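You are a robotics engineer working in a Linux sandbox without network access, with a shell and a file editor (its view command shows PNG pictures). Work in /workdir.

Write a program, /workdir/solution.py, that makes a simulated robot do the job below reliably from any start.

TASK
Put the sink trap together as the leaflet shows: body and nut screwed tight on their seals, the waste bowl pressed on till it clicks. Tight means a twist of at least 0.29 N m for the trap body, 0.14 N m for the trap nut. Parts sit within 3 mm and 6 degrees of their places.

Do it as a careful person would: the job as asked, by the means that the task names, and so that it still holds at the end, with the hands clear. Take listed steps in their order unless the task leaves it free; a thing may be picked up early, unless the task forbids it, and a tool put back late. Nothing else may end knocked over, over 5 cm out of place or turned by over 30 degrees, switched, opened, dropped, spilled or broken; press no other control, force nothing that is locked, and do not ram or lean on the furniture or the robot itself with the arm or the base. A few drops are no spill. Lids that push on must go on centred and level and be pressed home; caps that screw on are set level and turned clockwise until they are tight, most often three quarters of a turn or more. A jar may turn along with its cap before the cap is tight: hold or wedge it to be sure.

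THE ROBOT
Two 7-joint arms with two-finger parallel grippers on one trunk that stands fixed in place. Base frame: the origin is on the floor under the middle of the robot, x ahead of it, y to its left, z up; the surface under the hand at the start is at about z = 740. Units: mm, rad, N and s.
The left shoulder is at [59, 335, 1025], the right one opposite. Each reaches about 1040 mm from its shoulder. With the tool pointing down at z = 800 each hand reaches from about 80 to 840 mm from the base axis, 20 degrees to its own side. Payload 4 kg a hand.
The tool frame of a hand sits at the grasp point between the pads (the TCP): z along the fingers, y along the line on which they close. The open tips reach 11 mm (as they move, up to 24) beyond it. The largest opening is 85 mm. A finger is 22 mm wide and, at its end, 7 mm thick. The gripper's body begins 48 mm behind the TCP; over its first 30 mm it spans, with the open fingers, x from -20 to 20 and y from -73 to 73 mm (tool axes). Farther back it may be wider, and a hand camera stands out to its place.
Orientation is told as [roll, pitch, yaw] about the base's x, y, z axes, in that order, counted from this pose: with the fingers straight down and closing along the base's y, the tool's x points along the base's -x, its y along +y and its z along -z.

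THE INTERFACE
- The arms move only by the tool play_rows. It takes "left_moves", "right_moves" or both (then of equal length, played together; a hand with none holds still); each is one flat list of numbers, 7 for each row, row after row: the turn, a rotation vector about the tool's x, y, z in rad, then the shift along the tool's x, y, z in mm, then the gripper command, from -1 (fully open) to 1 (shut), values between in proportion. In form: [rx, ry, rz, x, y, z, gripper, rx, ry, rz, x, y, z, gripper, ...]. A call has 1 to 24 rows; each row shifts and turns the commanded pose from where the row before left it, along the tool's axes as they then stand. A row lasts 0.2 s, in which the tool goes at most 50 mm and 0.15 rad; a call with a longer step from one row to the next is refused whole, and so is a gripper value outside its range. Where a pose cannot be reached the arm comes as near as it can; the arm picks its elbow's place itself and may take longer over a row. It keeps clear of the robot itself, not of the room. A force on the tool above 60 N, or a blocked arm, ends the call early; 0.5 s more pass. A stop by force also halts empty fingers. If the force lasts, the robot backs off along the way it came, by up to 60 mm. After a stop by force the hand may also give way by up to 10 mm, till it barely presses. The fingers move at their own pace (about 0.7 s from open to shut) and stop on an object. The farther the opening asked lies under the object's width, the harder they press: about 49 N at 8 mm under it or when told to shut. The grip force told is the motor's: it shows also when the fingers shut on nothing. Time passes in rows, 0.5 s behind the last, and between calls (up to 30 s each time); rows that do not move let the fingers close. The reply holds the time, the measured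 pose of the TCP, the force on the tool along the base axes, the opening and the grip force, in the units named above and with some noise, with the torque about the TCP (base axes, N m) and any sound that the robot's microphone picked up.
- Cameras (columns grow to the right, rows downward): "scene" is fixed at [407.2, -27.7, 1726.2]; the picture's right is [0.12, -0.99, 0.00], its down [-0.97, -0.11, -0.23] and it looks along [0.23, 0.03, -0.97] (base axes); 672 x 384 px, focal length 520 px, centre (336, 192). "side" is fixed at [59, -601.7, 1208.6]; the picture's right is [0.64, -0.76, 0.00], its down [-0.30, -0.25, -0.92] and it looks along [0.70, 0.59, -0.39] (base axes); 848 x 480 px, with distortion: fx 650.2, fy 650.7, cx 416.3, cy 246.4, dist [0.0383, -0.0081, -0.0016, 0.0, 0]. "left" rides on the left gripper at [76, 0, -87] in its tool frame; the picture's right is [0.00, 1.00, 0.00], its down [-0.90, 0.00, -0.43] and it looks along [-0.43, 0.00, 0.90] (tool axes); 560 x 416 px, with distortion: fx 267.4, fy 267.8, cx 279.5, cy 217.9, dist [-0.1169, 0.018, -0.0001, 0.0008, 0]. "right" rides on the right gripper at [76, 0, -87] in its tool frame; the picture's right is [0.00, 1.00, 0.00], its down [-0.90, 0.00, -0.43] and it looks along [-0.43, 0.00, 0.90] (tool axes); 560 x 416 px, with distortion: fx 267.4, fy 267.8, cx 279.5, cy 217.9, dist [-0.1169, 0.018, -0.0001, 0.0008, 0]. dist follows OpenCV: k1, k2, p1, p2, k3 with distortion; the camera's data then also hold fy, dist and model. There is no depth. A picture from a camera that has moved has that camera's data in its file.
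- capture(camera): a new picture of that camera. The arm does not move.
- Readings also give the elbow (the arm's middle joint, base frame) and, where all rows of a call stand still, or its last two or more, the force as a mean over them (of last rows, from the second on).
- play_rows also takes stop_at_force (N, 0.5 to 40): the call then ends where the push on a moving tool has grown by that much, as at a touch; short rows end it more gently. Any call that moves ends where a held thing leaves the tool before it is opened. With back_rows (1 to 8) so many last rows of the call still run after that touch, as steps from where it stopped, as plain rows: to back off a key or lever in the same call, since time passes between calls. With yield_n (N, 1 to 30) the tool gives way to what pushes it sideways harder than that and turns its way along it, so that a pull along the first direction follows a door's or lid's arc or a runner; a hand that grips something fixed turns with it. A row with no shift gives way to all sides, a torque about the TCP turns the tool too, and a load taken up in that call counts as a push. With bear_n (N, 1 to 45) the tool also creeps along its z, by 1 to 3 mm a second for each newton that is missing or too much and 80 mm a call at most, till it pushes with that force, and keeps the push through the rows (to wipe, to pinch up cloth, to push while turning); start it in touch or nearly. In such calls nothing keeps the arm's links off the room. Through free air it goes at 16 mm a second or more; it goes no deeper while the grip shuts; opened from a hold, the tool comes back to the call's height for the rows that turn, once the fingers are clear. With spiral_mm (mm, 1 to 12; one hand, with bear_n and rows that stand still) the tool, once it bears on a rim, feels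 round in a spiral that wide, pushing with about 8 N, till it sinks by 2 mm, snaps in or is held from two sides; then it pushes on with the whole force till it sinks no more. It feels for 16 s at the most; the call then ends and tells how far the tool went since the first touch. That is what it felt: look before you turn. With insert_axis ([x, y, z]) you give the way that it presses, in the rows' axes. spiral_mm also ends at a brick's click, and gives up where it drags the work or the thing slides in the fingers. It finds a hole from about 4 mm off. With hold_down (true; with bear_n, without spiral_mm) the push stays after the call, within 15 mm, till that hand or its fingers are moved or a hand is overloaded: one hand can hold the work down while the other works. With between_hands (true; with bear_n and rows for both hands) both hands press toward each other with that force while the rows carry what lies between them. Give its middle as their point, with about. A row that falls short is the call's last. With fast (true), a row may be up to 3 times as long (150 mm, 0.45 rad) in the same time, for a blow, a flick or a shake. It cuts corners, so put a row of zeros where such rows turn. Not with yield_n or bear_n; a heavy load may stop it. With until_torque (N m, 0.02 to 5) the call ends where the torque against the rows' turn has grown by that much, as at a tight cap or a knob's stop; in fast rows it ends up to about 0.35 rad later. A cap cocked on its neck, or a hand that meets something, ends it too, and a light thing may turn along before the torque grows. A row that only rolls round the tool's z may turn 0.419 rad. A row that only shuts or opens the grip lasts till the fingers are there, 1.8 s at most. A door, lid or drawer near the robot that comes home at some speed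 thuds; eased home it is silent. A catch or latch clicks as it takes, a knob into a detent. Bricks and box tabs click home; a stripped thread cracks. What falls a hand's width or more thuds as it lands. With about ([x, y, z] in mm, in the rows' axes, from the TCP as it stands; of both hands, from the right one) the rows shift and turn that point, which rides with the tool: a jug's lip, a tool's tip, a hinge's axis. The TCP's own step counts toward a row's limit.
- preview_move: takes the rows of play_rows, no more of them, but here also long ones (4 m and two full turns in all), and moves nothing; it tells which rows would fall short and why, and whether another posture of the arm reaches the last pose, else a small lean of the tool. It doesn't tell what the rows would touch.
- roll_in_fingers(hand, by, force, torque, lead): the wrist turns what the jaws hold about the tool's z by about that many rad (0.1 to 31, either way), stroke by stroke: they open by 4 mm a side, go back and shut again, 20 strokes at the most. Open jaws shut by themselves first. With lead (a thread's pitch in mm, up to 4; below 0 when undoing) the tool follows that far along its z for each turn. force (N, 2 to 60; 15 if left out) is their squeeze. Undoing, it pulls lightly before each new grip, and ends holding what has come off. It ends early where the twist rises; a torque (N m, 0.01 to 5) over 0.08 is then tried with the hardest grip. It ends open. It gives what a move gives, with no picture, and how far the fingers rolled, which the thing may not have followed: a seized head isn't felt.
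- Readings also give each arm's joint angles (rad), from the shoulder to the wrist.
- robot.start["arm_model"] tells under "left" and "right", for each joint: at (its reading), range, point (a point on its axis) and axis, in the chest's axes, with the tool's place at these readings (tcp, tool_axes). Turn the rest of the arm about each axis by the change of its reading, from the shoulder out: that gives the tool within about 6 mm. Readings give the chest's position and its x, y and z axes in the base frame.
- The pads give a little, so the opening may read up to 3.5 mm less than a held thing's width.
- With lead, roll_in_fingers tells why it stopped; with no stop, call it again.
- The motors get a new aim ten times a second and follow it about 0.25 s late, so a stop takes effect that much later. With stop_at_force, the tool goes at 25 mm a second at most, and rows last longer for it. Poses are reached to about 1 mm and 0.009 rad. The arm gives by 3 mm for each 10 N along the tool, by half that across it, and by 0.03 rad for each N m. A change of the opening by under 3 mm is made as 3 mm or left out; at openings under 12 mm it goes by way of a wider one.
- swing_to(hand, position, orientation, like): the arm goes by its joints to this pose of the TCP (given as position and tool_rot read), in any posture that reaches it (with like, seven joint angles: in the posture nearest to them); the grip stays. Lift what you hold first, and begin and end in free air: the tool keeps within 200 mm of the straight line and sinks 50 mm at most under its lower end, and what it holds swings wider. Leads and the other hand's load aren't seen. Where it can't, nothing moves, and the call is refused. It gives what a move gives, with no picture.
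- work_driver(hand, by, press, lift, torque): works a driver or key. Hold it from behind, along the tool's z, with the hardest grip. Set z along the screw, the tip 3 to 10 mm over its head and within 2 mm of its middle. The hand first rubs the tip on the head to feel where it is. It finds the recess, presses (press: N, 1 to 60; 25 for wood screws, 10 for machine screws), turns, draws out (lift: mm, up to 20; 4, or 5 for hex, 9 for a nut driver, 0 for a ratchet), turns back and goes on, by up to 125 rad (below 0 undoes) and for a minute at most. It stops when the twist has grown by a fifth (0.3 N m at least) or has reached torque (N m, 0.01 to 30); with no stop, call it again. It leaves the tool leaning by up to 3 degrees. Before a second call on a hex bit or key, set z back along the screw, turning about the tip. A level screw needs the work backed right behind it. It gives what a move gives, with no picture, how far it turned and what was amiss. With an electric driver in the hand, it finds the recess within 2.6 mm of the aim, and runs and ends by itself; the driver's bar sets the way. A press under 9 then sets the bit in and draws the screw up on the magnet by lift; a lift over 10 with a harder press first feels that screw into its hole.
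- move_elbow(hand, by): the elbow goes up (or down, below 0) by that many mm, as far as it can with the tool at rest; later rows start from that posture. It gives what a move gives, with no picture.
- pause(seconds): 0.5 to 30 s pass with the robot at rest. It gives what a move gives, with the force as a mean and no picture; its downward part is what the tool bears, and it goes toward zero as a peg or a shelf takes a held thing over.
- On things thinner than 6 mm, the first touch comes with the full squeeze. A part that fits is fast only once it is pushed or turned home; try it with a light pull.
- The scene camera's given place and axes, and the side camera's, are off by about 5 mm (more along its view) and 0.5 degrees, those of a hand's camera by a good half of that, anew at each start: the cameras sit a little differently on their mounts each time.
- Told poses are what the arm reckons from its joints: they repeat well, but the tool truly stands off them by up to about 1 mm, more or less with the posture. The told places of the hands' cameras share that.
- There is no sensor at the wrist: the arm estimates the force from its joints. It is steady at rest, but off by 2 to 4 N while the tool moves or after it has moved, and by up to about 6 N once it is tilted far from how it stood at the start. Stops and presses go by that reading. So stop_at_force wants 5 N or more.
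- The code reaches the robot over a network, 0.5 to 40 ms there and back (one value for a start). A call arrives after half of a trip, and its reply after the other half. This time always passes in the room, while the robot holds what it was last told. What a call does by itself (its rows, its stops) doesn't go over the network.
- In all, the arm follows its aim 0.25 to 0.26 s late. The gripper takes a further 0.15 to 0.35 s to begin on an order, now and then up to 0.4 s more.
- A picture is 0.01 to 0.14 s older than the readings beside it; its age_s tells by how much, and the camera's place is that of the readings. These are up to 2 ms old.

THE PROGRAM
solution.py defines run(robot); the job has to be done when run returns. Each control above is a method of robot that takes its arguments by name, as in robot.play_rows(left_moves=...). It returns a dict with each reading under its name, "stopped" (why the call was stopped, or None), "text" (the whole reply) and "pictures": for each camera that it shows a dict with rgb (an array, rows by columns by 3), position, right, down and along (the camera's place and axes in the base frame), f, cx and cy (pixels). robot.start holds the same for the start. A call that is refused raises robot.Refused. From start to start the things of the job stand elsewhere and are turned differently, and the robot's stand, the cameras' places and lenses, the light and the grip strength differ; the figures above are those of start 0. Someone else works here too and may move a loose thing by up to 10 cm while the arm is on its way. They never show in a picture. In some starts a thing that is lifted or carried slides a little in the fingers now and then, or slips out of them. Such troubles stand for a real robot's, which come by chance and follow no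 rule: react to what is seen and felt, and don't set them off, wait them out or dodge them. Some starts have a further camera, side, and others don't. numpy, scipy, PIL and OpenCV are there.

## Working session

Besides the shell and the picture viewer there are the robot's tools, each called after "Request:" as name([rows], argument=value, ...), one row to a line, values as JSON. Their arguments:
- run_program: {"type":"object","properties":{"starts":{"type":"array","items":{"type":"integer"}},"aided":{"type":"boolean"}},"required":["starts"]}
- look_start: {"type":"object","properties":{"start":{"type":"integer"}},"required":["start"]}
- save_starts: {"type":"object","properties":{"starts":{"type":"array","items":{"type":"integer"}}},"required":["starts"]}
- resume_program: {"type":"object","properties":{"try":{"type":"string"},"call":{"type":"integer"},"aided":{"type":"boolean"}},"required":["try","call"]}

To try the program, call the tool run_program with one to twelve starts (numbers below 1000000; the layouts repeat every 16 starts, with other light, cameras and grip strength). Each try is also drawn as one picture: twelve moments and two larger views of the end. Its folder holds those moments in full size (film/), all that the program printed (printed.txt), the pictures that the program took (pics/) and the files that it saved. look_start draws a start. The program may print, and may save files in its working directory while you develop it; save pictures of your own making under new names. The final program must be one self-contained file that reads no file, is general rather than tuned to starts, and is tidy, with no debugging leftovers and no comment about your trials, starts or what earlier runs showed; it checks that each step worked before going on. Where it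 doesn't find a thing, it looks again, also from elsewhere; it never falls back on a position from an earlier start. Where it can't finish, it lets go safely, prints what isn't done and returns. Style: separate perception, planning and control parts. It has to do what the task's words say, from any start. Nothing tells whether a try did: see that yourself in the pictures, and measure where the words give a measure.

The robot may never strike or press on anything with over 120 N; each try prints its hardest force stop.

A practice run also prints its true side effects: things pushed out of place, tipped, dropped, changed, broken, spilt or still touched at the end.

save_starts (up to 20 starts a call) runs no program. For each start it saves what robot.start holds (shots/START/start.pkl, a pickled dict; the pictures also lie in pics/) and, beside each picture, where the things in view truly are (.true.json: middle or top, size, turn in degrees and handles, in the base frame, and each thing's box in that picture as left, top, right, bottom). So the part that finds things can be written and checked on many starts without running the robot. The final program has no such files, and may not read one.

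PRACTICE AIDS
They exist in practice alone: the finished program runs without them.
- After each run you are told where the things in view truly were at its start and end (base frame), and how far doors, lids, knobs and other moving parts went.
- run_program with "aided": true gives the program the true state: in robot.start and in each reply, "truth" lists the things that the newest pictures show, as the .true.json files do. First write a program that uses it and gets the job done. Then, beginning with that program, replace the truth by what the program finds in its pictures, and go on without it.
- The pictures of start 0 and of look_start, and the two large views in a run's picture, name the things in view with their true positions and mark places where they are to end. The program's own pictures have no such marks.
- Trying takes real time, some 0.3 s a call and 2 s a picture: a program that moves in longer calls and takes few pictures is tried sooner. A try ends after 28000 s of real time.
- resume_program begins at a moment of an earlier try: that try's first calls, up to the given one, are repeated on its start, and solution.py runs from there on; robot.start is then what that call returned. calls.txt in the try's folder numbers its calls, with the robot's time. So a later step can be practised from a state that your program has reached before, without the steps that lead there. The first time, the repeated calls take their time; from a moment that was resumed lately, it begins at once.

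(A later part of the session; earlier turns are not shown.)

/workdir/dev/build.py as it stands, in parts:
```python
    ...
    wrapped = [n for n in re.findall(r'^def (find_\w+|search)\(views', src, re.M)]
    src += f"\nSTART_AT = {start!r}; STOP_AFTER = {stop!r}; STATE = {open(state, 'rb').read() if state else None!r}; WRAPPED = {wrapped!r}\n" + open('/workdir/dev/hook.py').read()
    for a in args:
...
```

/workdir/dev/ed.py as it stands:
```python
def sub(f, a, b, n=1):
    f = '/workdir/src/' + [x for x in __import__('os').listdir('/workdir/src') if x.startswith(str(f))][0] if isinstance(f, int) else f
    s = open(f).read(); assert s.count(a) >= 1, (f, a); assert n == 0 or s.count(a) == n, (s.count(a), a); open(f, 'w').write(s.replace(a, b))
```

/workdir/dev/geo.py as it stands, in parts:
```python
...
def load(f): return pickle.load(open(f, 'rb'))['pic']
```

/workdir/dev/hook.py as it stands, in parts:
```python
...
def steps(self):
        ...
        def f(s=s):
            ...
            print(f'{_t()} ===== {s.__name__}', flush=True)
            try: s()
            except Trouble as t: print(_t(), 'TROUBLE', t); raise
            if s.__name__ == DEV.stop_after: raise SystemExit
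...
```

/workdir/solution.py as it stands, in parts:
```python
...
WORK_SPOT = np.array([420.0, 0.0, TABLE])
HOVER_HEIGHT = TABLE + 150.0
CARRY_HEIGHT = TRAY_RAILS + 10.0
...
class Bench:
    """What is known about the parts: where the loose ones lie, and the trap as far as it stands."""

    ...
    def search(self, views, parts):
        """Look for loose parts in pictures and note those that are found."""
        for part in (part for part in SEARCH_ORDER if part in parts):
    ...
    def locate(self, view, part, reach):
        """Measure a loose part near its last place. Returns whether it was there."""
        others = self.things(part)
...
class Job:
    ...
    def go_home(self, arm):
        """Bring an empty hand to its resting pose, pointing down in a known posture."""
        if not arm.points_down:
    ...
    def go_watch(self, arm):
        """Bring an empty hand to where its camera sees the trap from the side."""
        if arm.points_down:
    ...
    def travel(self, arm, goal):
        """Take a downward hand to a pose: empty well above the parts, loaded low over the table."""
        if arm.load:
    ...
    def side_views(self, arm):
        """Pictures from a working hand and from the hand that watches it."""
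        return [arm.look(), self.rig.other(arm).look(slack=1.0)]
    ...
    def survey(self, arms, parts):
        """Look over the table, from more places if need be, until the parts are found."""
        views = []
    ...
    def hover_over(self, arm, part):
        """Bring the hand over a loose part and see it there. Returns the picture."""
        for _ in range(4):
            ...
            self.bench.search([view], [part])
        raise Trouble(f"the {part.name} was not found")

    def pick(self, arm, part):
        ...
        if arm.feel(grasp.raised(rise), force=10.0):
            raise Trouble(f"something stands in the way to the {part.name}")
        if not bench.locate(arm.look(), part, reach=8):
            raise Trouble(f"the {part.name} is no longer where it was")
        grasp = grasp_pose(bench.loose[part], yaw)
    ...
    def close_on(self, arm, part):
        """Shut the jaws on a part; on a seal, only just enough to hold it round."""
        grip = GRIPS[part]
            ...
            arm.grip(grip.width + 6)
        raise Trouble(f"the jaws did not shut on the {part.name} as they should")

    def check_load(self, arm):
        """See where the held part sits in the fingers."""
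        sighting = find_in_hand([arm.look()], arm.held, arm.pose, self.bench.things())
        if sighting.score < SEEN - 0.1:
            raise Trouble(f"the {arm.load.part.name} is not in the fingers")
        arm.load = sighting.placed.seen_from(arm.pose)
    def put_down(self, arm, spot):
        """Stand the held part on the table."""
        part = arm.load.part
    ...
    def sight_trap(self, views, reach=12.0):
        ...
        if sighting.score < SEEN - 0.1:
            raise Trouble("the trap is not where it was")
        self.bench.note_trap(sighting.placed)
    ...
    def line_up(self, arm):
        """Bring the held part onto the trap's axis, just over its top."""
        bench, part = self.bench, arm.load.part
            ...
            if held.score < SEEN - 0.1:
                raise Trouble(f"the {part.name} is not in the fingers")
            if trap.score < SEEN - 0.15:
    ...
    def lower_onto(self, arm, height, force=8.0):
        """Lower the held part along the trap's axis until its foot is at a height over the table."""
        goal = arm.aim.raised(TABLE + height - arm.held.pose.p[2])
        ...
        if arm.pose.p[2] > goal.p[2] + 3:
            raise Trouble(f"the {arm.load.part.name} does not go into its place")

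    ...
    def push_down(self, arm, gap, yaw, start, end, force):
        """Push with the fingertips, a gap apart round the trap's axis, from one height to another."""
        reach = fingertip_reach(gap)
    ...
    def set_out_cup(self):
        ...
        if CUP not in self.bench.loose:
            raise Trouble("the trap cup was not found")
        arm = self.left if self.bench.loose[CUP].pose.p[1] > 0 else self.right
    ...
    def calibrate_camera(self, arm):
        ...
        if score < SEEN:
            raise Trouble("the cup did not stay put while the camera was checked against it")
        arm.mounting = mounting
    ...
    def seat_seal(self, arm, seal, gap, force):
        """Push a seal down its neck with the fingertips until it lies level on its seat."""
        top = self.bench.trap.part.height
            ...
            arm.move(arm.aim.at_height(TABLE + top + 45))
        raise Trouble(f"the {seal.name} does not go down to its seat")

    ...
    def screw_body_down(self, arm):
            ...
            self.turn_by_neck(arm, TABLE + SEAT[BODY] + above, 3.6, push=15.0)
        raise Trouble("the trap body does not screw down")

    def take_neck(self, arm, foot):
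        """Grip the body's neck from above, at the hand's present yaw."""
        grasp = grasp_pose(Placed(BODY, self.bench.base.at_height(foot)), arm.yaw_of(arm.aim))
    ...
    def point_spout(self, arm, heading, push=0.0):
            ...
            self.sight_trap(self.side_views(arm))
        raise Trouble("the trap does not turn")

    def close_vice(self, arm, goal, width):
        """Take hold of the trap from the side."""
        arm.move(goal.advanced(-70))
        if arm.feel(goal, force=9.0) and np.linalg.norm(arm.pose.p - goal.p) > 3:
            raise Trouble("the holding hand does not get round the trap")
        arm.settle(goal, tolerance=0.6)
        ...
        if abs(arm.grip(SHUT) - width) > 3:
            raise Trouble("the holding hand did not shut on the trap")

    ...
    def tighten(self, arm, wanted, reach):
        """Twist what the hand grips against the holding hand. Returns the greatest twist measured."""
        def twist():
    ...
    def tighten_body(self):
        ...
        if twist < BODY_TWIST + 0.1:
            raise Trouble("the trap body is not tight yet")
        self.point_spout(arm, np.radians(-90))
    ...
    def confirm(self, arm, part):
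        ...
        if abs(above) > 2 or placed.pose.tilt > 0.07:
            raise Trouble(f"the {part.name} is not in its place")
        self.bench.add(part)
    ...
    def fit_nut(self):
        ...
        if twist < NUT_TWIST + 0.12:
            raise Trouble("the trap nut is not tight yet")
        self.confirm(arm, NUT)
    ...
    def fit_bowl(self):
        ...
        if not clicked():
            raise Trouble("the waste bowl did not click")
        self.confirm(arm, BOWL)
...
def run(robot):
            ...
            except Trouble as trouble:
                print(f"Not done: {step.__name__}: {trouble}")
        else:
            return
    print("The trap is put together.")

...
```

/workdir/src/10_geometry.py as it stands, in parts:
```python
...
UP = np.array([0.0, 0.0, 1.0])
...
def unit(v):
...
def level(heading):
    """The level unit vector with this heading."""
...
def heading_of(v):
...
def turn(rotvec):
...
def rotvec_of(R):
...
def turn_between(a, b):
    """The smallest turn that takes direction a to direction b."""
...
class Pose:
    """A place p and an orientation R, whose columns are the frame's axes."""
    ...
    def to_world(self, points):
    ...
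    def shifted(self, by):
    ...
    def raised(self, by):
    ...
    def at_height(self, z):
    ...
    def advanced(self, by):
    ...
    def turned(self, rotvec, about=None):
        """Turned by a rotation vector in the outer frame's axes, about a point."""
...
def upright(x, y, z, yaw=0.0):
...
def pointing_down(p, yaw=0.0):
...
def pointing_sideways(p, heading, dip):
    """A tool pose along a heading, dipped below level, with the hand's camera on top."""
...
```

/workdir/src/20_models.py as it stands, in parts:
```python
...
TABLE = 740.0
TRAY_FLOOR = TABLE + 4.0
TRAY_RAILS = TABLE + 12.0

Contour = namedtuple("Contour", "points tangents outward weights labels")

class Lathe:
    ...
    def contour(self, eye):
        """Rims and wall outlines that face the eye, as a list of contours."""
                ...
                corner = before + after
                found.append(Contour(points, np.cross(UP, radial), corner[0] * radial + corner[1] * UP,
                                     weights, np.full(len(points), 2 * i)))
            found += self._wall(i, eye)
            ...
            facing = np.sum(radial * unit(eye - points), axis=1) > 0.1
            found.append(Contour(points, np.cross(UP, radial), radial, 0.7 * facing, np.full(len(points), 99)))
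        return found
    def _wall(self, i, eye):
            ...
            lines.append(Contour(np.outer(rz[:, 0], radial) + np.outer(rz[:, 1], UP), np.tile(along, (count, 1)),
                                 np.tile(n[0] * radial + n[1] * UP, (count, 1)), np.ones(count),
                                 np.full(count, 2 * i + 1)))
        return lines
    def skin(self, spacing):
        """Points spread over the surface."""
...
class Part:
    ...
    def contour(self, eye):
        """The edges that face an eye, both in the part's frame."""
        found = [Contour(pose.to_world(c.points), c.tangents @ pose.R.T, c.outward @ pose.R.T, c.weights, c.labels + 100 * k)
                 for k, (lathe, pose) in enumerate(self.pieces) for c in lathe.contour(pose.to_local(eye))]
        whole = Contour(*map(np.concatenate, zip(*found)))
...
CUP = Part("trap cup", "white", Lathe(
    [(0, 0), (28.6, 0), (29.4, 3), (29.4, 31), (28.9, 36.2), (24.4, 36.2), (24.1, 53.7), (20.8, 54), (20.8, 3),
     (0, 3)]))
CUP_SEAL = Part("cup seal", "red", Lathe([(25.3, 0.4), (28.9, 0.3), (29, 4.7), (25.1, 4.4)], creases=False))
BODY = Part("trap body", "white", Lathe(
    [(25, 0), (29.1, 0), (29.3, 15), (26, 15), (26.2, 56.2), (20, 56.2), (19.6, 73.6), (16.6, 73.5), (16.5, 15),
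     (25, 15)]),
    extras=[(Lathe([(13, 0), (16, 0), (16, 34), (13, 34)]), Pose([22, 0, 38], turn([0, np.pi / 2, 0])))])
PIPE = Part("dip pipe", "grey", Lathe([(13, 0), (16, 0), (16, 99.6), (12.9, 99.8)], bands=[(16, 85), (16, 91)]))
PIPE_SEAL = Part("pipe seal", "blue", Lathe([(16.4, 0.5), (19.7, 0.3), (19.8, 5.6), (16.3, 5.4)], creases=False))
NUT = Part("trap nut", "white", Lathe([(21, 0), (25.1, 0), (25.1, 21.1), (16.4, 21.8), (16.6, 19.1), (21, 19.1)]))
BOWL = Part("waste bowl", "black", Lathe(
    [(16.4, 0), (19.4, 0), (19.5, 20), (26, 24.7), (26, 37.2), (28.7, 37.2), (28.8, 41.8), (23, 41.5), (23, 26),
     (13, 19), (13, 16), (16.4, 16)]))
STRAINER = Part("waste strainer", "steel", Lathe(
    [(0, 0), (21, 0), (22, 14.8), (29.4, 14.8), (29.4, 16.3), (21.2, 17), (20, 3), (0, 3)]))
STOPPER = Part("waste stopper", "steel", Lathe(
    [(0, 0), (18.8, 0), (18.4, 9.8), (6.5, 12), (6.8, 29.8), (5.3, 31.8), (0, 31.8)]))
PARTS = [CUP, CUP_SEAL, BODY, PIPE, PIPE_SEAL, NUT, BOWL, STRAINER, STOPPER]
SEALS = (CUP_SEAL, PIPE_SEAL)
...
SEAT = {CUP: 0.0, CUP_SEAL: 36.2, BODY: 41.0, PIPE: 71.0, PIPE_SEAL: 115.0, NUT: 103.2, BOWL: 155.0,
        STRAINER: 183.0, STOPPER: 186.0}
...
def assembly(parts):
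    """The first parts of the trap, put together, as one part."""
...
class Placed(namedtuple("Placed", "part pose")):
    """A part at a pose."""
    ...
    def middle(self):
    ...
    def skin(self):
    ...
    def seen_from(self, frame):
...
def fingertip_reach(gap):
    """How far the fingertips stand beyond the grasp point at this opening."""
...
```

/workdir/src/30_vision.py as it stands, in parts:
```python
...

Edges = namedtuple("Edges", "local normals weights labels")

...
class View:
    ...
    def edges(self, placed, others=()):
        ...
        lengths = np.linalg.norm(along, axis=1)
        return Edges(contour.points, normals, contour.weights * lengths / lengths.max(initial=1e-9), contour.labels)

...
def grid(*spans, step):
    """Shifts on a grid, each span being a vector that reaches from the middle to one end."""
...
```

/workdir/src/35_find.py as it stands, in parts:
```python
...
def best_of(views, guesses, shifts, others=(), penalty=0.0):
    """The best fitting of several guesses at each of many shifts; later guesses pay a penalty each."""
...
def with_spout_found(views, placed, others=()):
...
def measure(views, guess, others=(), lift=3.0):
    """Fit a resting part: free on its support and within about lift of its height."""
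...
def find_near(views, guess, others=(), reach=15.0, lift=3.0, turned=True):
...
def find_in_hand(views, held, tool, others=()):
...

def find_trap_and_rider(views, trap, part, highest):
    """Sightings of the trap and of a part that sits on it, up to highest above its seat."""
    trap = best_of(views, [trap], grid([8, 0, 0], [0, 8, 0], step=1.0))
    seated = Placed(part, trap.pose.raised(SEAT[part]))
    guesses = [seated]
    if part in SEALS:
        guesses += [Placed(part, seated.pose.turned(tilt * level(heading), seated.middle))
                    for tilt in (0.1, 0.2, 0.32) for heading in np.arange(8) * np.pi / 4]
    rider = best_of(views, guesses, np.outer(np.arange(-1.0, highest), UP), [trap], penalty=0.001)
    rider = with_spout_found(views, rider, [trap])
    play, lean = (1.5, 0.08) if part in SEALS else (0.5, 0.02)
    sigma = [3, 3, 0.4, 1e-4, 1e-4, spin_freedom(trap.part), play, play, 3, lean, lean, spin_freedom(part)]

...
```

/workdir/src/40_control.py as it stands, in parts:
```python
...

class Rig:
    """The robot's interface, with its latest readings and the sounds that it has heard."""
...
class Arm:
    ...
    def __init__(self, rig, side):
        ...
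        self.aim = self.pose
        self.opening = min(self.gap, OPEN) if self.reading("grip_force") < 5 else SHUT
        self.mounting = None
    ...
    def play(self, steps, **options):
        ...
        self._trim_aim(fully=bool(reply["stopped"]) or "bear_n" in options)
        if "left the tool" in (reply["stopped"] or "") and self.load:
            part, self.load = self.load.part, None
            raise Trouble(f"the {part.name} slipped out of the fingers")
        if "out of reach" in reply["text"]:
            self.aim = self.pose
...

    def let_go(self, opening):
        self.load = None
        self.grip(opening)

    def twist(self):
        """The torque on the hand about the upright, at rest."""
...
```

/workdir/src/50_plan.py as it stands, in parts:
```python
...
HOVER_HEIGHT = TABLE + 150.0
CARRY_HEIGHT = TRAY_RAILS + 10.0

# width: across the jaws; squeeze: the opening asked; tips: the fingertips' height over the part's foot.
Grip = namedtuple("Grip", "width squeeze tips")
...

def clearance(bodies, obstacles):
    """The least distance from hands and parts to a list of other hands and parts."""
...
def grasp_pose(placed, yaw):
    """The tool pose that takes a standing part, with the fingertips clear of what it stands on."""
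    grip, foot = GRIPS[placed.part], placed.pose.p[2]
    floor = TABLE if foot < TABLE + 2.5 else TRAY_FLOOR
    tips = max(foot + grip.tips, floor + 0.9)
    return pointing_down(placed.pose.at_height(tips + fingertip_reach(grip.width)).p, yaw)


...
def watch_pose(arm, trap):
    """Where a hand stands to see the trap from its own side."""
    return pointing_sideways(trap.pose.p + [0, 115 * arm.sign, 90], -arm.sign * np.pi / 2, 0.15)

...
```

```bash
cd /workdir; cp -r src dev/src_v1; python3 - <<'EOF'
exec(open('/workdir/dev/ed.py').read())
# --- models: drop labels
sub(20, '"points tangents outward weights labels"', '"points tangents outward weights"')
sub(20, '''                found.append(Contour(points, np.cross(UP, radial), corner[0] * radial + corner[1] * UP,
                                     weights, np.full(len(points), 2 * i)))''', '''                found.append(Contour(points, np.cross(UP, radial), corner[0] * radial + corner[1] * UP, weights))''')
sub(20, ", 0.7 * facing, np.full(len(points), 99)))", ", 0.7 * facing))")
sub(20, '''np.ones(count),
                                 np.full(count, 2 * i + 1)))''', "np.ones(count)))")
sub(20, '''c.weights, c.labels + 100 * k)
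                 for k, (lathe, pose) in enumerate(self.pieces) for c''', '''c.weights)
                 for lathe, pose in self.pieces for c''')
sub(30, '"local normals weights labels"', '"local normals weights"')
sub(30, ", contour.labels)", ")")
# --- control
sub(40, '''        if "left the tool" in (reply["stopped"] or "") and self.load:
            part, self.load = self.load.part, None
            raise Trouble(f"the {part.name} slipped out of the fingers")
''', '''        if "left the tool" in (reply["stopped"] or "") and self.load:
            raise Lost(f"the {self.load.part.name} slipped out of the fingers")
''')
sub(40, '''class Rig:''', '''class Lost(Trouble):
    """The part that a hand was holding is no longer in its fingers."""


class Rig:''')
sub(40, '''    def let_go(self, opening):
        self.load = None
        self.grip(opening)

''', '')
sub(50, '''    return pointing_sideways(trap.pose.p + [0, 115 * arm.sign, 90], -arm.sign * np.pi / 2, 0.15)''',
 '''    height = max(90.0, trap.part.height - 50)
    return pointing_sideways(trap.pose.p + [0, 115 * arm.sign, height], -arm.sign * np.pi / 2, 0.15)''')
sub(50, '''    grip, foot = GRIPS[placed.part], placed.pose.p[2]
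    floor = TABLE if foot < TABLE + 2.5 else TRAY_FLOOR
    tips = max(foot + grip.tips, floor + 0.9)
    return pointing_down(placed.pose.at_height(tips + fingertip_reach(grip.width)).p, yaw)
''', '''    grip = GRIPS[placed.part]
    floor = TABLE if placed.pose.p[2] < TABLE + 2.5 else TRAY_FLOOR
    pads = Pose(placed.pose.to_world(max(grip.tips + 5, 0) * UP))
    tips = max(pads.p[2] + min(grip.tips, -5), floor + 0.9)
    return pointing_down(pads.at_height(tips + fingertip_reach(grip.width)).p, yaw)
''')
sub(35, '''def find_trap_and_rider(views, trap, part, highest):
    """Sightings of the trap and of a part that sits on it, up to highest above its seat."""
    trap = best_of(views, [trap], grid([8, 0, 0], [0, 8, 0], step=1.0))
    seated = Placed(part, trap.pose.raised(SEAT[part]))
    guesses = [seated]
    if part in SEALS:
        guesses += [Placed(part, seated.pose.turned(tilt * level(heading), seated.middle))
                    for tilt in (0.1, 0.2, 0.32) for heading in np.arange(8) * np.pi / 4]
    rider = best_of(views, guesses, np.outer(np.arange(-1.0, highest), UP), [trap], penalty=0.001)
    rider = with_spout_found(views, rider, [trap])
    play, lean = (1.5, 0.08) if part in SEALS else (0.5, 0.02)
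''', '''def find_trap_and_rider(views, trap, part, askew=False):
    """Sightings of the trap and of a part that sits on it: on its axis, or else askew."""
    trap = best_of(views, [trap], grid([8, 0, 0], [0, 8, 0], step=1.0))
    seated = Placed(part, trap.pose.raised(SEAT[part]))
    guesses, shifts = [seated], np.outer(np.arange(-1.0, trap.part.height - SEAT[part] + 6), UP)
    if askew or part in SEALS:
        guesses += [Placed(part, seated.pose.turned(tilt * level(heading), seated.middle))
                    for tilt in (0.1, 0.2, 0.34) for heading in np.arange(8) * np.pi / 4]
    if askew:
        shifts = (shifts[::2, None] + grid([8, 0, 0], [0, 8, 0], step=2.0)).reshape(-1, 3)
    rider = best_of(views, guesses, shifts, [trap], penalty=0.001)
    rider = with_spout_found(views, rider, [trap])
    play, lean = (1.5, 0.08) if askew or part in SEALS else (0.5, 0.02)
''')
EOF
cat > src/60_job.py <<'EOF'

# ======================================================================================
# The job
# ======================================================================================

DOWN_POSTURE = (-0.3, 0.5, -0.8, 1.55, 0.37, 1.25, 2.55)
SIDE_POSTURE = (-0.85, 1.05, -0.7, 2.05, -0.82, 0.9, 2.6)
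SEARCH_ORDER = (CUP_SEAL, PIPE_SEAL, NUT, BODY, CUP, BOWL, PIPE, STRAINER, STOPPER)
SEARCH_BOUNDS = (340.0, 860.0, -520.0, 520.0)
SURVEY_PLACES = ((600, 200, 1000), (480, 130, 1000), (560, 330, 980), (660, 110, 970))
SEEN = 0.45
BODY_TWIST = 0.29
NUT_TWIST = 0.14
ATTEMPTS = 8


class Bench:
    """What is known about the parts: where the loose ones lie, and the trap as far as it stands."""

    def __init__(self, rig):
        self.rig = rig
        self.loose = {}
        self.fitted = ()
        self.base = Pose(WORK_SPOT)

    @property
    def trap(self):
        return Placed(assembly(self.fitted), self.base)

    def things(self, without=None):
        loose = [placed for part, placed in self.loose.items() if part is not without]
        return loose + ([self.trap] if self.fitted else [])

    def obstacles(self, arm, without=None):
        return self.things(without) + [self.rig.other(arm).gripper]

    def note_trap(self, placed):
        self.base = upright(*placed.pose.p[:2], TABLE, heading_of(placed.pose.R[:, 0]))

    def add(self, part):
        self.loose.pop(part, None)
        if part not in self.fitted:
            self.fitted += (part,)

    def over_trap(self, placed):
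        return bool(self.fitted) and np.linalg.norm((placed.middle - self.base.p)[:2]) < 25

    def on_trap(self, part):
        """Whether a part that is not yet fitted was last known to be on the trap."""
        return part in self.loose and self.over_trap(self.loose[part])

    def search(self, views, parts):
        """Look for loose parts in pictures and note those that are found."""
        for part in (part for part in SEARCH_ORDER if part in parts):
            self.loose.pop(part, None)
            foot = TRAY_RAILS if part in SEALS else TABLE if part is CUP else TRAY_FLOOR
            sightings = search(views, Placed(part, upright(0, 0, foot)), SEARCH_BOUNDS, self.things())
            if sightings and sightings[0].score > SEEN:
                self.loose[part] = sightings[0].placed

    def locate(self, view, part, reach):
        """Measure a loose part near its last place. Returns whether it was there."""
        others = self.things(part)
        sighting = find_near([view], self.loose[part], others, reach)
        if sighting.score < SEEN:
            return False
        placed = sighting.placed
        if view.slack < 1:
            levels = (TABLE, TRAY_FLOOR, TRAY_RAILS) if part in SEALS else (TABLE, TRAY_FLOOR)
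            drop = min((z - placed.pose.p[2] for z in levels), key=abs)
            ray = placed.middle - view.camera.p
            placed = measure([view], Placed(part, placed.pose.shifted(ray * drop / ray[2])), others, 0.3).placed
        self.loose[part] = placed
        return True


class Job:
    """The leaflet's steps, each with its checks. Any step can be begun again after a trouble."""

    def __init__(self, robot):
        self.rig = Rig(robot)
        self.left, self.right = self.rig.arms
        self.bench = Bench(self.rig)
        self.vice = None

    # ---------------------------------------------------------------- moving about

    def go_home(self, arm):
        """Bring an empty hand to its resting pose, pointing down in a known posture."""
        if not arm.points_down:
            arm.move(self.far_watch_pose(arm))
        elif arm.pose.p[2] < 980:
            self.travel(arm, pointing_down([450, 250 * arm.sign, 1000], arm.yaw_of(arm.aim)))
        arm.swing(pointing_down([480, 250 * arm.sign, 1000]), DOWN_POSTURE)

    def far_watch_pose(self, arm):
        return pointing_sideways([420, 240 * arm.sign, 980], -arm.sign * np.pi / 2, 0.3)

    def go_watch(self, arm):
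        """Bring an empty hand to where its camera sees the trap from the side."""
        if arm.points_down:
            self.travel(arm, pointing_down([450, 250 * arm.sign, 1000], arm.yaw_of(arm.aim)))
            arm.swing(self.far_watch_pose(arm), SIDE_POSTURE)
        if arm.gap < OPEN - 3:
            arm.grip(OPEN)
        goal = watch_pose(arm, self.bench.trap)
        if np.linalg.norm(goal.p - arm.aim.p) > 8:
            arm.move(goal)

    def take_sides(self, arm):
        """Make one hand the worker, pointing down, and the other the watcher."""
        if not arm.points_down:
            self.go_home(arm)
        self.go_watch(self.rig.other(arm))

    def travel(self, arm, goal):
        """Take a downward hand to a pose: empty well above the parts, loaded low over the table."""
        if arm.load:
            lowest = arm.pose.p[2] + CARRY_HEIGHT - arm.held.skin[:, 2].min()
            speed, margin = (20.0 if arm.load.part in SEALS else 35.0), 10.0
        else:
            lowest, speed, margin = min(HOVER_HEIGHT, goal.p[2]), 45.0, 20.0
        arm.move(*plan_route(arm, goal, lowest, self.bench.obstacles(arm), margin), speed=speed)

    def side_views(self, arm):
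        """Pictures from a working hand and from the hand that watches it."""
        return [arm.look(), self.rig.other(arm).look(slack=1.0)]

    # ---------------------------------------------------------------- loose parts

    def survey(self, arms, parts):
        """Look over the table, from more places if need be, until the parts are found."""
        views = []
        for x, y, z in SURVEY_PLACES:
            for arm in arms:
                self.travel(arm, pointing_down([x, y * arm.sign, z]))
                views.append(arm.look(slack=1.0))
            self.bench.search(views, parts)
            parts = [part for part in parts if part not in self.bench.loose]
            if not parts:
                return

    def hover_over(self, arm, part):
        """Bring the hand over a loose part and see it there. Returns the picture."""
        for _ in range(4):
            if part not in self.bench.loose:
                self.survey([arm], [part])
            if part not in self.bench.loose:
                break
            self.travel(arm, pointing_down(self.bench.loose[part].pose.at_height(HOVER_HEIGHT).p))
            view = arm.look()
            if self.bench.locate(view, part, reach=20):
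                return view
            self.bench.search([view], [part])
        raise Trouble(f"the {part.name} was not found")

    def pick(self, arm, part):
        """Take a loose part from the table or a tray."""
        bench = self.bench
        arm.grip(approach_gap(part))
        view = self.hover_over(arm, part)
        yaws = arm.sign * np.arange(-0.4, 2.8, 0.2)
        if part in SEALS and bench.loose[part].pose.p[2] > TRAY_RAILS - 3:
            yaws = [yaw_along(arm, rail_heading(view, bench.loose[part]) + np.pi / 2)]
        grasp = plan_grasp(bench.loose[part], yaws, bench.obstacles(arm, part))

        arm.move(grasp.at_height(arm.aim.p[2]))
        if arm.feel(grasp.raised(approach_rise(part)), force=10.0):
            raise Trouble(f"something stands in the way to the {part.name}")
        if not bench.locate(arm.look(), part, reach=8):
            raise Trouble(f"the {part.name} is no longer where it was")
        self.take(arm, part, arm.yaw_of(grasp), lift=max(12.0, CARRY_HEIGHT - bench.loose[part].pose.p[2]))

    def take(self, arm, part, yaw, lift):
        """Come down round a part that has just been measured, grip it and lift it."""
        self.reach_round(arm, self.bench.loose[part], yaw)
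        self.close_on(arm, part)
        placed = self.bench.loose.pop(part).seen_from(arm.pose)
        arm.load = squared(placed)
        arm.move(arm.aim.raised(lift), speed=10.0)
        self.check_load(arm)

    def reach_round(self, arm, placed, yaw):
        """Lower the open fingers on either side of a part."""
        grasp = grasp_pose(placed, yaw)
        arm.settle(grasp.raised(approach_rise(placed.part)), tolerance=0.8)
        if arm.feel(grasp) and arm.pose.p[2] > grasp.p[2] + 2:
            raise Trouble(f"the fingers came down on the {placed.part.name}")
        arm.settle(grasp, tolerance=0.7)

    def close_on(self, arm, part):
        """Shut the jaws on a part; on a seal, only just enough to hold it round."""
        grip = GRIPS[part]
        for _ in range(4):
            error = arm.grip(grip.squeeze) - grip.width
            if abs(error) < (0.35 if part in SEALS else 2.5):
                return
            if part not in SEALS:
                break
            arm.grip(grip.width + 6)
        raise Trouble(f"the jaws did not shut on the {part.name} as they should")

    def check_load(self, arm):
        """See where the held part sits in the fingers."""
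        sighting = find_in_hand([arm.look()], arm.held, arm.pose, self.bench.things())
        if sighting.score < SEEN - 0.1:
            raise Lost(f"the {arm.load.part.name} is not in the fingers")
        arm.load = sighting.placed.seen_from(arm.pose)

    def let_go(self, arm, part, rise):
        """Open the fingers clear of a part and draw back."""
        if arm.load:
            self.bench.loose[part], arm.load = arm.held, None
        arm.grip(approach_gap(part))
        arm.back_off(rise)

    def put_down(self, arm, spot):
        """Stand the held part on the table."""
        part = arm.load.part
        goal = tool_for(arm.load, spot, pointing_down(spot))
        self.travel(arm, goal.raised(22))
        self.check_load(arm)
        goal = tool_for(arm.load, spot, arm.aim)
        arm.move(goal.raised(8))
        arm.feel(goal.raised(-3), speed=2.0)
        self.let_go(arm, part, approach_rise(part))
        self.bench.loose[part] = standing(self.bench.loose[part])

    # ---------------------------------------------------------------- work on the trap

    def note_trap(self, sighting):
        if sighting.score < SEEN - 0.1:
            raise Trouble("the trap is not where it was")
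        self.bench.note_trap(sighting.placed)

    def sight_trap(self, views, reach=12.0):
        self.note_trap(find_near(views, self.bench.trap, reach=reach, lift=0.4, turned=False))

    def sight_rider(self, arm, part, askew=False):
        """See how a part sits on the trap. Returns its middle's height over its seat, or None."""
        bench = self.bench
        trap, rider = find_trap_and_rider(self.side_views(arm), bench.trap, part, askew)
        self.note_trap(trap)
        if rider.score < SEEN - 0.1:
            return None
        bench.loose[part] = rider.placed
        return rider.placed.middle[2] - part.middle[2] - trap.placed.pose.p[2] - SEAT[part]

    def height_over_seat(self, arm, part):
        above = self.sight_rider(arm, part)
        if above is None:
            raise Trouble(f"the {part.name} does not sit on the trap as it should")
        return above

    def line_up(self, arm):
        """Bring the held part onto the trap's axis, just over its top."""
        bench, part = self.bench, arm.load.part

        def over(height):
            top = bench.trap.part.height + height + max(0.0, -GRIPS[part].tips - 4)
            return tool_for(arm.load, bench.base.p + top * UP, pointing_down(WORK_SPOT))

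        self.travel(arm, over(14))
        for attempt in range(4):
            trap, held = find_trap_and_load(self.side_views(arm), bench.trap, arm.held, arm.pose)
            if held.score < SEEN - 0.1:
                raise Lost(f"the {part.name} is not in the fingers")
            self.note_trap(trap)
            arm.load = held.placed.seen_from(arm.pose)
            off = np.linalg.norm((held.placed.pose.p - bench.base.p)[:2])
            if attempt > 0 and off < 0.6:
                return
            arm.settle(over(4), tolerance=0.45)
            if attempt > 0 and off < 1.0:
                return

    def lower_onto(self, arm, height, force):
        """Lower the held part along the trap's axis until its foot is at a height over the table."""
        goal = arm.aim.raised(TABLE + height - arm.held.pose.p[2])
        if arm.load.part in SEALS:
            arm.feel(goal, speed=1.5)
            return
        if arm.feel(goal.raised(-2.0), speed=2.0):
            arm.bear(force)
        if arm.pose.p[2] > goal.p[2] + 3:
            arm.bear(force + 4, rows=10, spiral_mm=3)
        if arm.pose.p[2] > goal.p[2] + 3:
            raise Trouble(f"the {arm.load.part.name} does not go into its place")

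    def set_on_trap(self, arm, part, height, force=8.0):
        """Fetch a part and set it on the trap, unless it is seen to sit there squarely already."""
        self.take_sides(arm)
        if self.bench.on_trap(part) and self.sits_squarely(arm, part, height):
            return
        if self.bench.on_trap(part):
            placed = self.bench.loose[part]
            arm.grip(approach_gap(part) + 6)
            self.take(arm, part, yaw_along(arm, heading_of(placed.pose.axis)) if placed.pose.tilt > 0.05 else 0.0,
                      lift=max(12.0, TABLE + self.bench.trap.part.height + 12 - placed.pose.p[2]))
        else:
            self.pick(arm, part)
        self.line_up(arm)
        self.lower_onto(arm, height, force)
        top = max(self.bench.trap.part.height + TABLE, arm.held.skin[:, 2].max())
        self.let_go(arm, part, top + 30 - arm.pose.p[2])

    def sits_squarely(self, arm, part, height):
        """Look for a part on the trap; forget it if it is not there."""
        bench = self.bench
        top = max(bench.trap.part.height + TABLE, bench.loose[part].skin[:, 2].max())
        self.travel(arm, pointing_down(bench.base.at_height(top + 45).p))
        above = self.sight_rider(arm, part, askew=True)
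        if above is None:
            del bench.loose[part]
            return False
        placed = bench.loose[part]
        off = np.linalg.norm((placed.middle - bench.base.p)[:2])
        if part in SEALS:
            return off < 4
        return off < 2 and placed.pose.tilt < 0.06 and above < height - SEAT[part] + 2.5

    def confirm(self, arm, part):
        if abs(self.height_over_seat(arm, part)) > 2 or self.bench.loose[part].pose.tilt > 0.07:
            raise Trouble(f"the {part.name} is not in its place")
        self.bench.add(part)

    def push_down(self, arm, gap, yaw, start, end, force):
        """Push with the fingertips, a gap apart round the trap's axis, from one height to another."""
        reach = fingertip_reach(gap)
        arm.grip(gap)
        arm.roll_to(yaw)
        arm.settle(pointing_down(self.bench.base.p + (start + reach) * UP, yaw), tolerance=0.45)
        arm.feel(arm.aim.raised(end - start), force=force, speed=2.0)

    def seat_seal(self, arm, seal, gap, force):
        """Push a seal down its neck with the fingertips until it lies level on its seat."""
        top = self.bench.trap.part.height
        for _ in range(5):
            above = self.height_over_seat(arm, seal)
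            placed = self.bench.loose[seal]
            if above < 1.3 and placed.pose.tilt < 0.05:
                self.bench.add(seal)
                return
            yaw = yaw_along(arm, heading_of(placed.pose.axis)) if placed.pose.tilt > 0.05 else 0.0
            start = max(placed.skin[:, 2].max() - TABLE, top) + 4
            self.push_down(arm, gap, yaw, start, SEAT[seal] + seal.height - 0.5, force)
            if arm.pose.p[2] - fingertip_reach(gap) > TABLE + SEAT[seal] + seal.height + 1:
                arm.bear(force, rows=15)
            arm.back_off(6)
            arm.grip(gap + 12)
            arm.move(arm.aim.at_height(TABLE + top + 40))
        raise Trouble(f"the {seal.name} does not go down to its seat")

    def take_neck(self, arm, above=0.0):
        """Grip the body's neck from above, at the hand's present yaw."""
        self.reach_round(arm, Placed(BODY, self.bench.base.raised(SEAT[BODY] + above)), arm.yaw_of(arm.aim))
        self.close_on(arm, BODY)

    def turn_by_neck(self, arm, angle, push, above=0.0):
        """One clockwise stroke on the body's neck.

        A push keeps the cup from turning along; without one, the whole trap turns and is slid
        back to the work spot.
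        """
        self.take_neck(arm, above)
        if push:
            arm.bear(push, rows=int(np.ceil(angle / 0.25)), roll=angle)
        else:
            arm.move(Pose([*WORK_SPOT[:2], arm.aim.p[2]], turn(-angle * UP) @ arm.aim.R), speed=5.0)
        self.bench.base = Pose([*arm.pose.p[:2], TABLE], turn(-angle * UP) @ self.bench.base.R)
        self.let_go(arm, BODY, approach_rise(BODY))

    def point_spout(self, arm, heading, push=0.0):
        """Turn the trap clockwise on the table until its spout has about this heading."""
        for _ in range(4):
            angle = (heading_of(self.bench.base.R[:, 0]) - heading + 0.35) % (2 * np.pi) - 0.35
            if angle < 0.35:
                return
            arm.roll_to(min(angle, STROKE) + 0.3)
            self.sight_trap(self.side_views(arm))
            self.turn_by_neck(arm, min(angle, STROKE), push)
        raise Trouble("the trap does not turn")

    def close_vice(self, arm, goal, width):
        """Take hold of the trap from the side."""
        self.vice = arm
        arm.move(goal.advanced(-70))
        if arm.feel(goal, force=9.0) and np.linalg.norm(arm.pose.p - goal.p) > 3:
            raise Trouble("the holding hand does not get round the trap")
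        arm.settle(goal, tolerance=0.6)
        if abs(arm.grip(SHUT) - width) > 3:
            raise Trouble("the holding hand did not shut on the trap")

    def open_vice(self):
        arm, self.vice = self.vice, None
        arm.grip(OPEN)
        arm.back_off(70)
        self.go_watch(arm)

    def tighten(self, arm, wanted, reach):
        """Twist what the hand grips against the holding hand. Returns the greatest twist measured."""
        def twist():
            return (arm.twist() - self.vice.twist()) / 2

        rest = [Pose()] * 3
        arm.play(rest)
        idle, start, peak, stalled = twist(), arm.yaw_of(arm.pose), 0.0, 0
        while peak < wanted and stalled < 8 and start - arm.yaw_of(arm.pose) < reach:
            arm.play([Pose(R=turn((0.01 if peak > 0.15 else 0.022) * UP))] + rest)
            now = twist() - idle
            stalled = stalled + 1 if 0.25 < peak and now < peak + 0.02 else 0
            peak = max(peak, now)
        return peak

    # ---------------------------------------------------------------- the steps

    def get_ready(self):
        for arm in self.rig.arms:
            arm.grip(OPEN)
            self.go_home(arm)
        self.survey(self.rig.arms, PARTS)
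        for arm in self.rig.arms:
            self.travel(arm, pointing_down([480, 250 * arm.sign, 1000]))

    def set_out_cup(self):
        """Stand the cup in the open, where both hands get at it."""
        bench = self.bench
        if CUP not in bench.loose:
            self.survey(self.rig.arms, [CUP])
        if CUP not in bench.loose:
            raise Trouble("the trap cup was not found")
        first = self.left if bench.loose[CUP].pose.p[1] > 0 else self.right
        for arm in (first, self.rig.other(first)):
            if self.rig.other(arm).pose.p[2] < 980:
                self.go_home(self.rig.other(arm))
            self.hover_over(arm, CUP)
            if np.linalg.norm((bench.loose[CUP].pose.p - WORK_SPOT)[:2]) > 20:
                self.pick(arm, CUP)
                self.put_down(arm, WORK_SPOT)
            self.calibrate_camera(arm)
        bench.note_trap(bench.loose[CUP])
        bench.add(CUP)

    def calibrate_camera(self, arm):
        arm.mounting = None
        arm.grip(OPEN)
        self.hover_over(arm, CUP)
        cup, views = self.bench.loose[CUP], []
        for ahead, height, yaw in ((70, 95, 0.0), (0, 90, 0.0), (0, 90, 1.5), (0, 90, 3.0)):
            arm.roll_to(arm.sign * yaw)
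            arm.move(pointing_down(cup.pose.at_height(TABLE + height).p + [ahead, 0, 0], arm.sign * yaw))
            views.append(arm.look())
        arm.roll_to(0.0)
        mounting, score = calibrate(views, Placed(CUP, cup.pose.at_height(TABLE)))
        if score < SEEN:
            raise Trouble("the cup did not stay put while the camera was checked against it")
        arm.mounting = mounting

    def fit_cup_seal(self):
        """The red seal goes over the cup's neck, down to its shoulder."""
        self.set_on_trap(self.left, CUP_SEAL, SEAT[CUP_SEAL] + 8)
        self.seat_seal(self.left, CUP_SEAL, gap=51.0, force=12.0)

    def fit_body(self):
        """The body is set on the cup's thread and screwed down until it sinks no more."""
        arm, bench, last = self.left, self.bench, np.inf
        self.set_on_trap(arm, BODY, SEAT[BODY] + 9)
        for _ in range(12):
            arm.roll_to(STROKE + 0.3)
            above = self.height_over_seat(arm, BODY)
            if above < 2.0 and last - above < 0.7:
                bench.note_trap(Placed(BODY, Pose(bench.base.p, bench.loose[BODY].pose.R)))
                bench.add(BODY)
                return
            last = above
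            self.turn_by_neck(arm, STROKE, push=15.0, above=above)
        raise Trouble("the trap body does not screw down")

    def tighten_body(self):
        """The body is twisted tight while the other hand holds the cup, with the spout out of its way."""
        arm, bench, yaw = self.left, self.bench, 1.5 * np.pi + 0.2
        self.take_sides(arm)
        self.travel(arm, pointing_down(bench.base.raised(bench.trap.part.height + 34).p, arm.yaw_of(arm.aim)))
        self.point_spout(arm, np.radians(115), push=15.0)
        arm.roll_to(yaw)
        self.sight_trap(self.side_views(arm))
        self.take_neck(arm)
        self.close_vice(self.right, cup_vice_pose(self.right, bench.trap), GRIPS[CUP].width)
        twist = self.tighten(arm, BODY_TWIST + 0.23, reach=0.7)
        bench.base = bench.base.turned((arm.yaw_of(arm.pose) - yaw) * UP)
        arm.grip(approach_gap(BODY))
        self.open_vice()
        arm.back_off(approach_rise(BODY))
        if twist < BODY_TWIST + 0.1:
            raise Trouble("the trap body is not tight yet")
        print(f"The trap body is tight: {twist:.2f} N m.")

    def turn_spout_away(self):
        """The spout is turned away from the left hand, which is to hold the body later."""
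        arm, bench = self.left, self.bench
        self.take_sides(arm)
        self.travel(arm, pointing_down(bench.base.raised(bench.trap.part.height + 34).p, arm.yaw_of(arm.aim)))
        self.point_spout(arm, np.radians(-90))
        arm.roll_to(0.0)
        self.sight_trap(self.side_views(arm))
        self.go_home(arm)

    def fit_pipe(self):
        """The dip pipe slides into the body, black band up."""
        self.set_on_trap(self.left, PIPE, SEAT[PIPE])
        self.confirm(self.left, PIPE)

    def fit_pipe_seal(self):
        """The blue seal is pushed down the pipe onto the body's neck."""
        self.set_on_trap(self.left, PIPE_SEAL, self.bench.trap.part.height - 5)
        self.seat_seal(self.left, PIPE_SEAL, gap=34.3, force=24.0)

    def fit_nut(self):
        """The nut goes over the pipe and is screwed tight on the blue seal while the body is held."""
        arm, bench = self.right, self.bench
        self.set_on_trap(arm, NUT, SEAT[NUT] + 8.5)
        above = self.height_over_seat(arm, NUT)
        self.close_vice(self.left, barrel_vice_pose(self.left, bench.trap), 52.0)
        self.reach_round(arm, Placed(NUT, bench.base.raised(SEAT[NUT] + above)), arm.yaw_of(arm.aim))
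        for _ in range(4):
            if arm.screw(by=9.0, lead=3.0, torque=0.2):
                break
        arm.roll_to(max(arm.yaw_of(arm.aim), -4.4), per_row=0.15)
        self.close_on(arm, NUT)
        twist = self.tighten(arm, NUT_TWIST + 0.2, reach=0.7)
        self.let_go(arm, NUT, TABLE + bench.trap.part.height + 34 - arm.pose.p[2])
        self.open_vice()
        arm.roll_to(0.0)
        if twist < NUT_TWIST + 0.12:
            raise Trouble("the trap nut is not tight yet")
        self.confirm(arm, NUT)
        print(f"The trap nut is tight: {twist:.2f} N m.")
        self.go_home(arm)

    def fit_bowl(self):
        """The waste bowl is set on the pipe and pressed until it clicks."""
        arm, top = self.right, SEAT[BOWL] + BOWL.height

        def clicked():
            return any("snap" in sound or "click" in sound for sound in self.rig.sounds)

        if not self.bench.on_trap(BOWL):
            self.rig.sounds.clear()
        self.set_on_trap(arm, BOWL, SEAT[BOWL] + 1)
        if not clicked():
            self.height_over_seat(arm, BOWL)
            self.push_down(arm, 45.0, 0.0, top + 6, top - 2, force=7.0)
            for force in (16, 24, 32, 39, 45):
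                arm.bear(force)
                if clicked():
                    break
            arm.back_off(30)
        if not clicked():
            raise Trouble("the waste bowl did not click")
        self.confirm(arm, BOWL)

    def fit_strainer(self):
        """The strainer is laid into the bowl."""
        self.set_on_trap(self.right, STRAINER, SEAT[STRAINER], force=10.0)
        self.confirm(self.right, STRAINER)

    def fit_stopper(self):
        """The stopper is pushed into the strainer."""
        self.set_on_trap(self.right, STOPPER, SEAT[STOPPER], force=22.0)
        self.confirm(self.right, STOPPER)

    def stand_clear(self):
        self.travel(self.right, pointing_down([450, -250, 1030]))

    def steps(self):
        return [self.get_ready, self.set_out_cup, self.fit_cup_seal, self.fit_body, self.tighten_body,
                self.turn_spout_away, self.fit_pipe, self.fit_pipe_seal, self.fit_nut, self.fit_bowl,
                self.fit_strainer, self.fit_stopper, self.stand_clear]

    # ---------------------------------------------------------------- after a trouble

    def recover(self, trouble):
        """Let go of everything safely and bring the hands to where a step can begin again."""
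        bench = self.bench
        for arm in self.rig.arms:
            arm.aim = arm.pose
            if not arm.points_down:
                continue
            if arm.load:
                held, arm.load = arm.held, None
                bench.loose[held.part] = held if bench.over_trap(held) else standing(held)
                arm.grip(approach_gap(held.part))
            elif arm.reading("grip_force") > 5:
                arm.grip(arm.gap + 18)
        if self.vice:
            self.open_vice()
        for arm in self.rig.arms:
            if arm.points_down:
                nearby = [thing.skin[:, 2].max() + 45 for thing in bench.things()
                          if np.linalg.norm((thing.middle - arm.pose.p)[:2]) < 100]
                arm.move(arm.aim.at_height(max([arm.aim.p[2] + 15, HOVER_HEIGHT, *nearby])), speed=25.0)

    def carry_out(self, step):
        """Do a step, beginning again after each trouble. Returns whether it got done."""
        trouble = None
        for _ in range(ATTEMPTS):
            try:
                if trouble:
                    self.recover(trouble)
                step()
                return True
            except Trouble as new_trouble:
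                trouble = new_trouble
                print(f"{step.__name__.replace('_', ' ')}: {trouble}")
        return False


def run(robot):
    job = Job(robot)
    steps = job.steps()
    for index, step in enumerate(steps):
        if not job.carry_out(step):
            print("Not done: " + ", ".join(step.__name__.replace("_", " ") for step in steps[index:]))
            return
    print("The trap is put together.")
EOF
python3 - <<'EOF'
exec(open('/workdir/dev/ed.py').read())
sub(50, '''def clearance(bodies''', '''def approach_rise(part):
    """How far over its grasp the hand has to be for the fingertips to clear a part."""
    return max(part.height - GRIPS[part].tips + 9, 24)


def yaw_along(arm, heading):
    """The handiest yaw at which the jaws close along a heading."""
    return arm.sign * ((arm.sign * (heading - np.pi / 2) + 0.5) % np.pi - 0.5)


def standing(placed):
    """A part as it would stand on the table under where it is."""
    return Placed(placed.part, upright(*placed.middle[:2], TABLE, heading_of(placed.pose.R[:, 0])))


def squared(load):
    """A part, given in the tool's frame, as the pads centre and straighten it when they shut."""
    pads = load.pose.to_world(max(GRIPS[load.part].tips + 5, 0) * UP)
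    straight = turn_between(load.pose.axis, unit(load.pose.axis * [1, 0, 1]))
    return Placed(load.part, load.pose.turned(rotvec_of(straight), pads).shifted([0, -pads[1], 0]))


def clearance(bodies''')
sub(50, "CARRY_HEIGHT = TRAY_RAILS + 10.0\n", "CARRY_HEIGHT = TRAY_RAILS + 10.0\nSTROKE = 4.2\n")
sub(40, '''    def twist(self):''', '''    def screw(self, by, lead, torque):
        """Turn what lies between the jaws, stroke by stroke. Returns whether the twist rose."""
        reply = self.rig.call("roll_in_fingers", hand=self.side, by=by, force=20, lead=lead, torque=torque)
        self.aim, self.opening = self.pose, min(self.gap, OPEN)
        return bool(reply["stopped"])

    def twist(self):''')
EOF
grep -n "rail_heading" -A8 src/35_find.py | head -14; grep -n "across = wrap" -B1 -A2 dev/src_v1/60_job.py
```

```text
165:def rail_heading(view, seal):
166-    """The heading of the rails under a seal, from the edges that show through it."""
167-    points = seal.pose.p + grid([20, 0, 0], [0, 20, 0], step=1.0)
168-    points = points[np.linalg.norm(points - seal.pose.p, axis=1) < seal.part.radius - 7]
169-    grey = view.rgb.mean(axis=2)
170-    gx, gy = (sample(grey, view.project(points + step)[None]).ravel()
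171-              - sample(grey, view.project(points - step)[None]).ravel() for step in 0.7 * np.eye(3)[:2])
172-    return 0.5 * np.arctan2(np.sum(2 * gx * gy), np.sum(gx * gx - gy * gy)) + np.pi / 2
173-
149-        if part in SEALS and bench.loose[part].pose.p[2] > TRAY_RAILS - 3:
150:            across = wrap(rail_heading(view, bench.loose[part]), np.pi)
151-            yaws = [across if across * arm.sign > -0.55 else across + np.pi * arm.sign]
152-        grasp = plan_grasp(bench.loose[part], yaws, bench.obstacles(arm, part))
```

```bash
cd /workdir; python3 - <<'EOF'
exec(open('/workdir/dev/ed.py').read())
sub(60, '''        sighting = find_in_hand([arm.look()], arm.held, arm.pose, self.bench.things())
        if sighting.score < SEEN - 0.1:
            raise Lost(f"the {arm.load.part.name} is not in the fingers")
        arm.load = sighting.placed.seen_from(arm.pose)
''', '''        self.note_load(arm, find_in_hand([arm.look()], arm.held, arm.pose, self.bench.things()))

    def note_load(self, arm, sighting):
        part = arm.load.part
        if abs(arm.gap - GRIPS[part].width) > 4 or (part in SEALS and sighting.score < SEEN - 0.1):
            raise Lost(f"the {part.name} is not in the fingers")
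        if sighting.score < SEEN - 0.1:
            raise Trouble(f"the {part.name} does not sit in the fingers as it should")
        arm.load = sighting.placed.seen_from(arm.pose)
''')
sub(60, '''            if held.score < SEEN - 0.1:
                raise Lost(f"the {part.name} is not in the fingers")
            self.note_trap(trap)
            arm.load = held.placed.seen_from(arm.pose)
''', '''            self.note_load(arm, held)
            self.note_trap(trap)
''')
sub(60, '''        self.travel(arm, goal.raised(22))
        self.check_load(arm)
        goal = tool_for(arm.load, spot, arm.aim)
        arm.move(goal.raised(8))
        arm.feel(goal.raised(-3), speed=2.0)
''', '''        self.travel(arm, goal.raised(22))
        arm.feel(goal.raised(-2), speed=2.0)
''')
sub(60, '''            if arm.load:
                held, arm.load = arm.held, None
                bench.loose[held.part] = held if bench.over_trap(held) else standing(held)
''', '''            if arm.load and not isinstance(trouble, Lost) and not bench.encloses(arm.held):
                arm.move(arm.aim.raised(15))
                self.put_down(arm, PARKING_SPOT * [1, arm.sign, 1])
            elif arm.load:
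                held, arm.load = arm.held, None
                bench.loose[held.part] = held if bench.over_trap(held) else standing(held)
''')
sub(60, '''    def on_trap(self, part):''', '''    def encloses(self, placed):
        """Whether a part has come down over or into the trap's top."""
        return self.over_trap(placed) and placed.pose.p[2] < TABLE + self.trap.part.height + 1

    def on_trap(self, part):''')
sub(50, "HOVER_HEIGHT =", "PARKING_SPOT = np.array([385.0, 140.0, TABLE])\nHOVER_HEIGHT =")
sub('dev/hook.py', "            try: s()\n", "            try: s()\n")
EOF
python3 dev/build.py dev; python3 -m pyflakes solution.py 2>/dev/null | head
```

```text
(no output)
```

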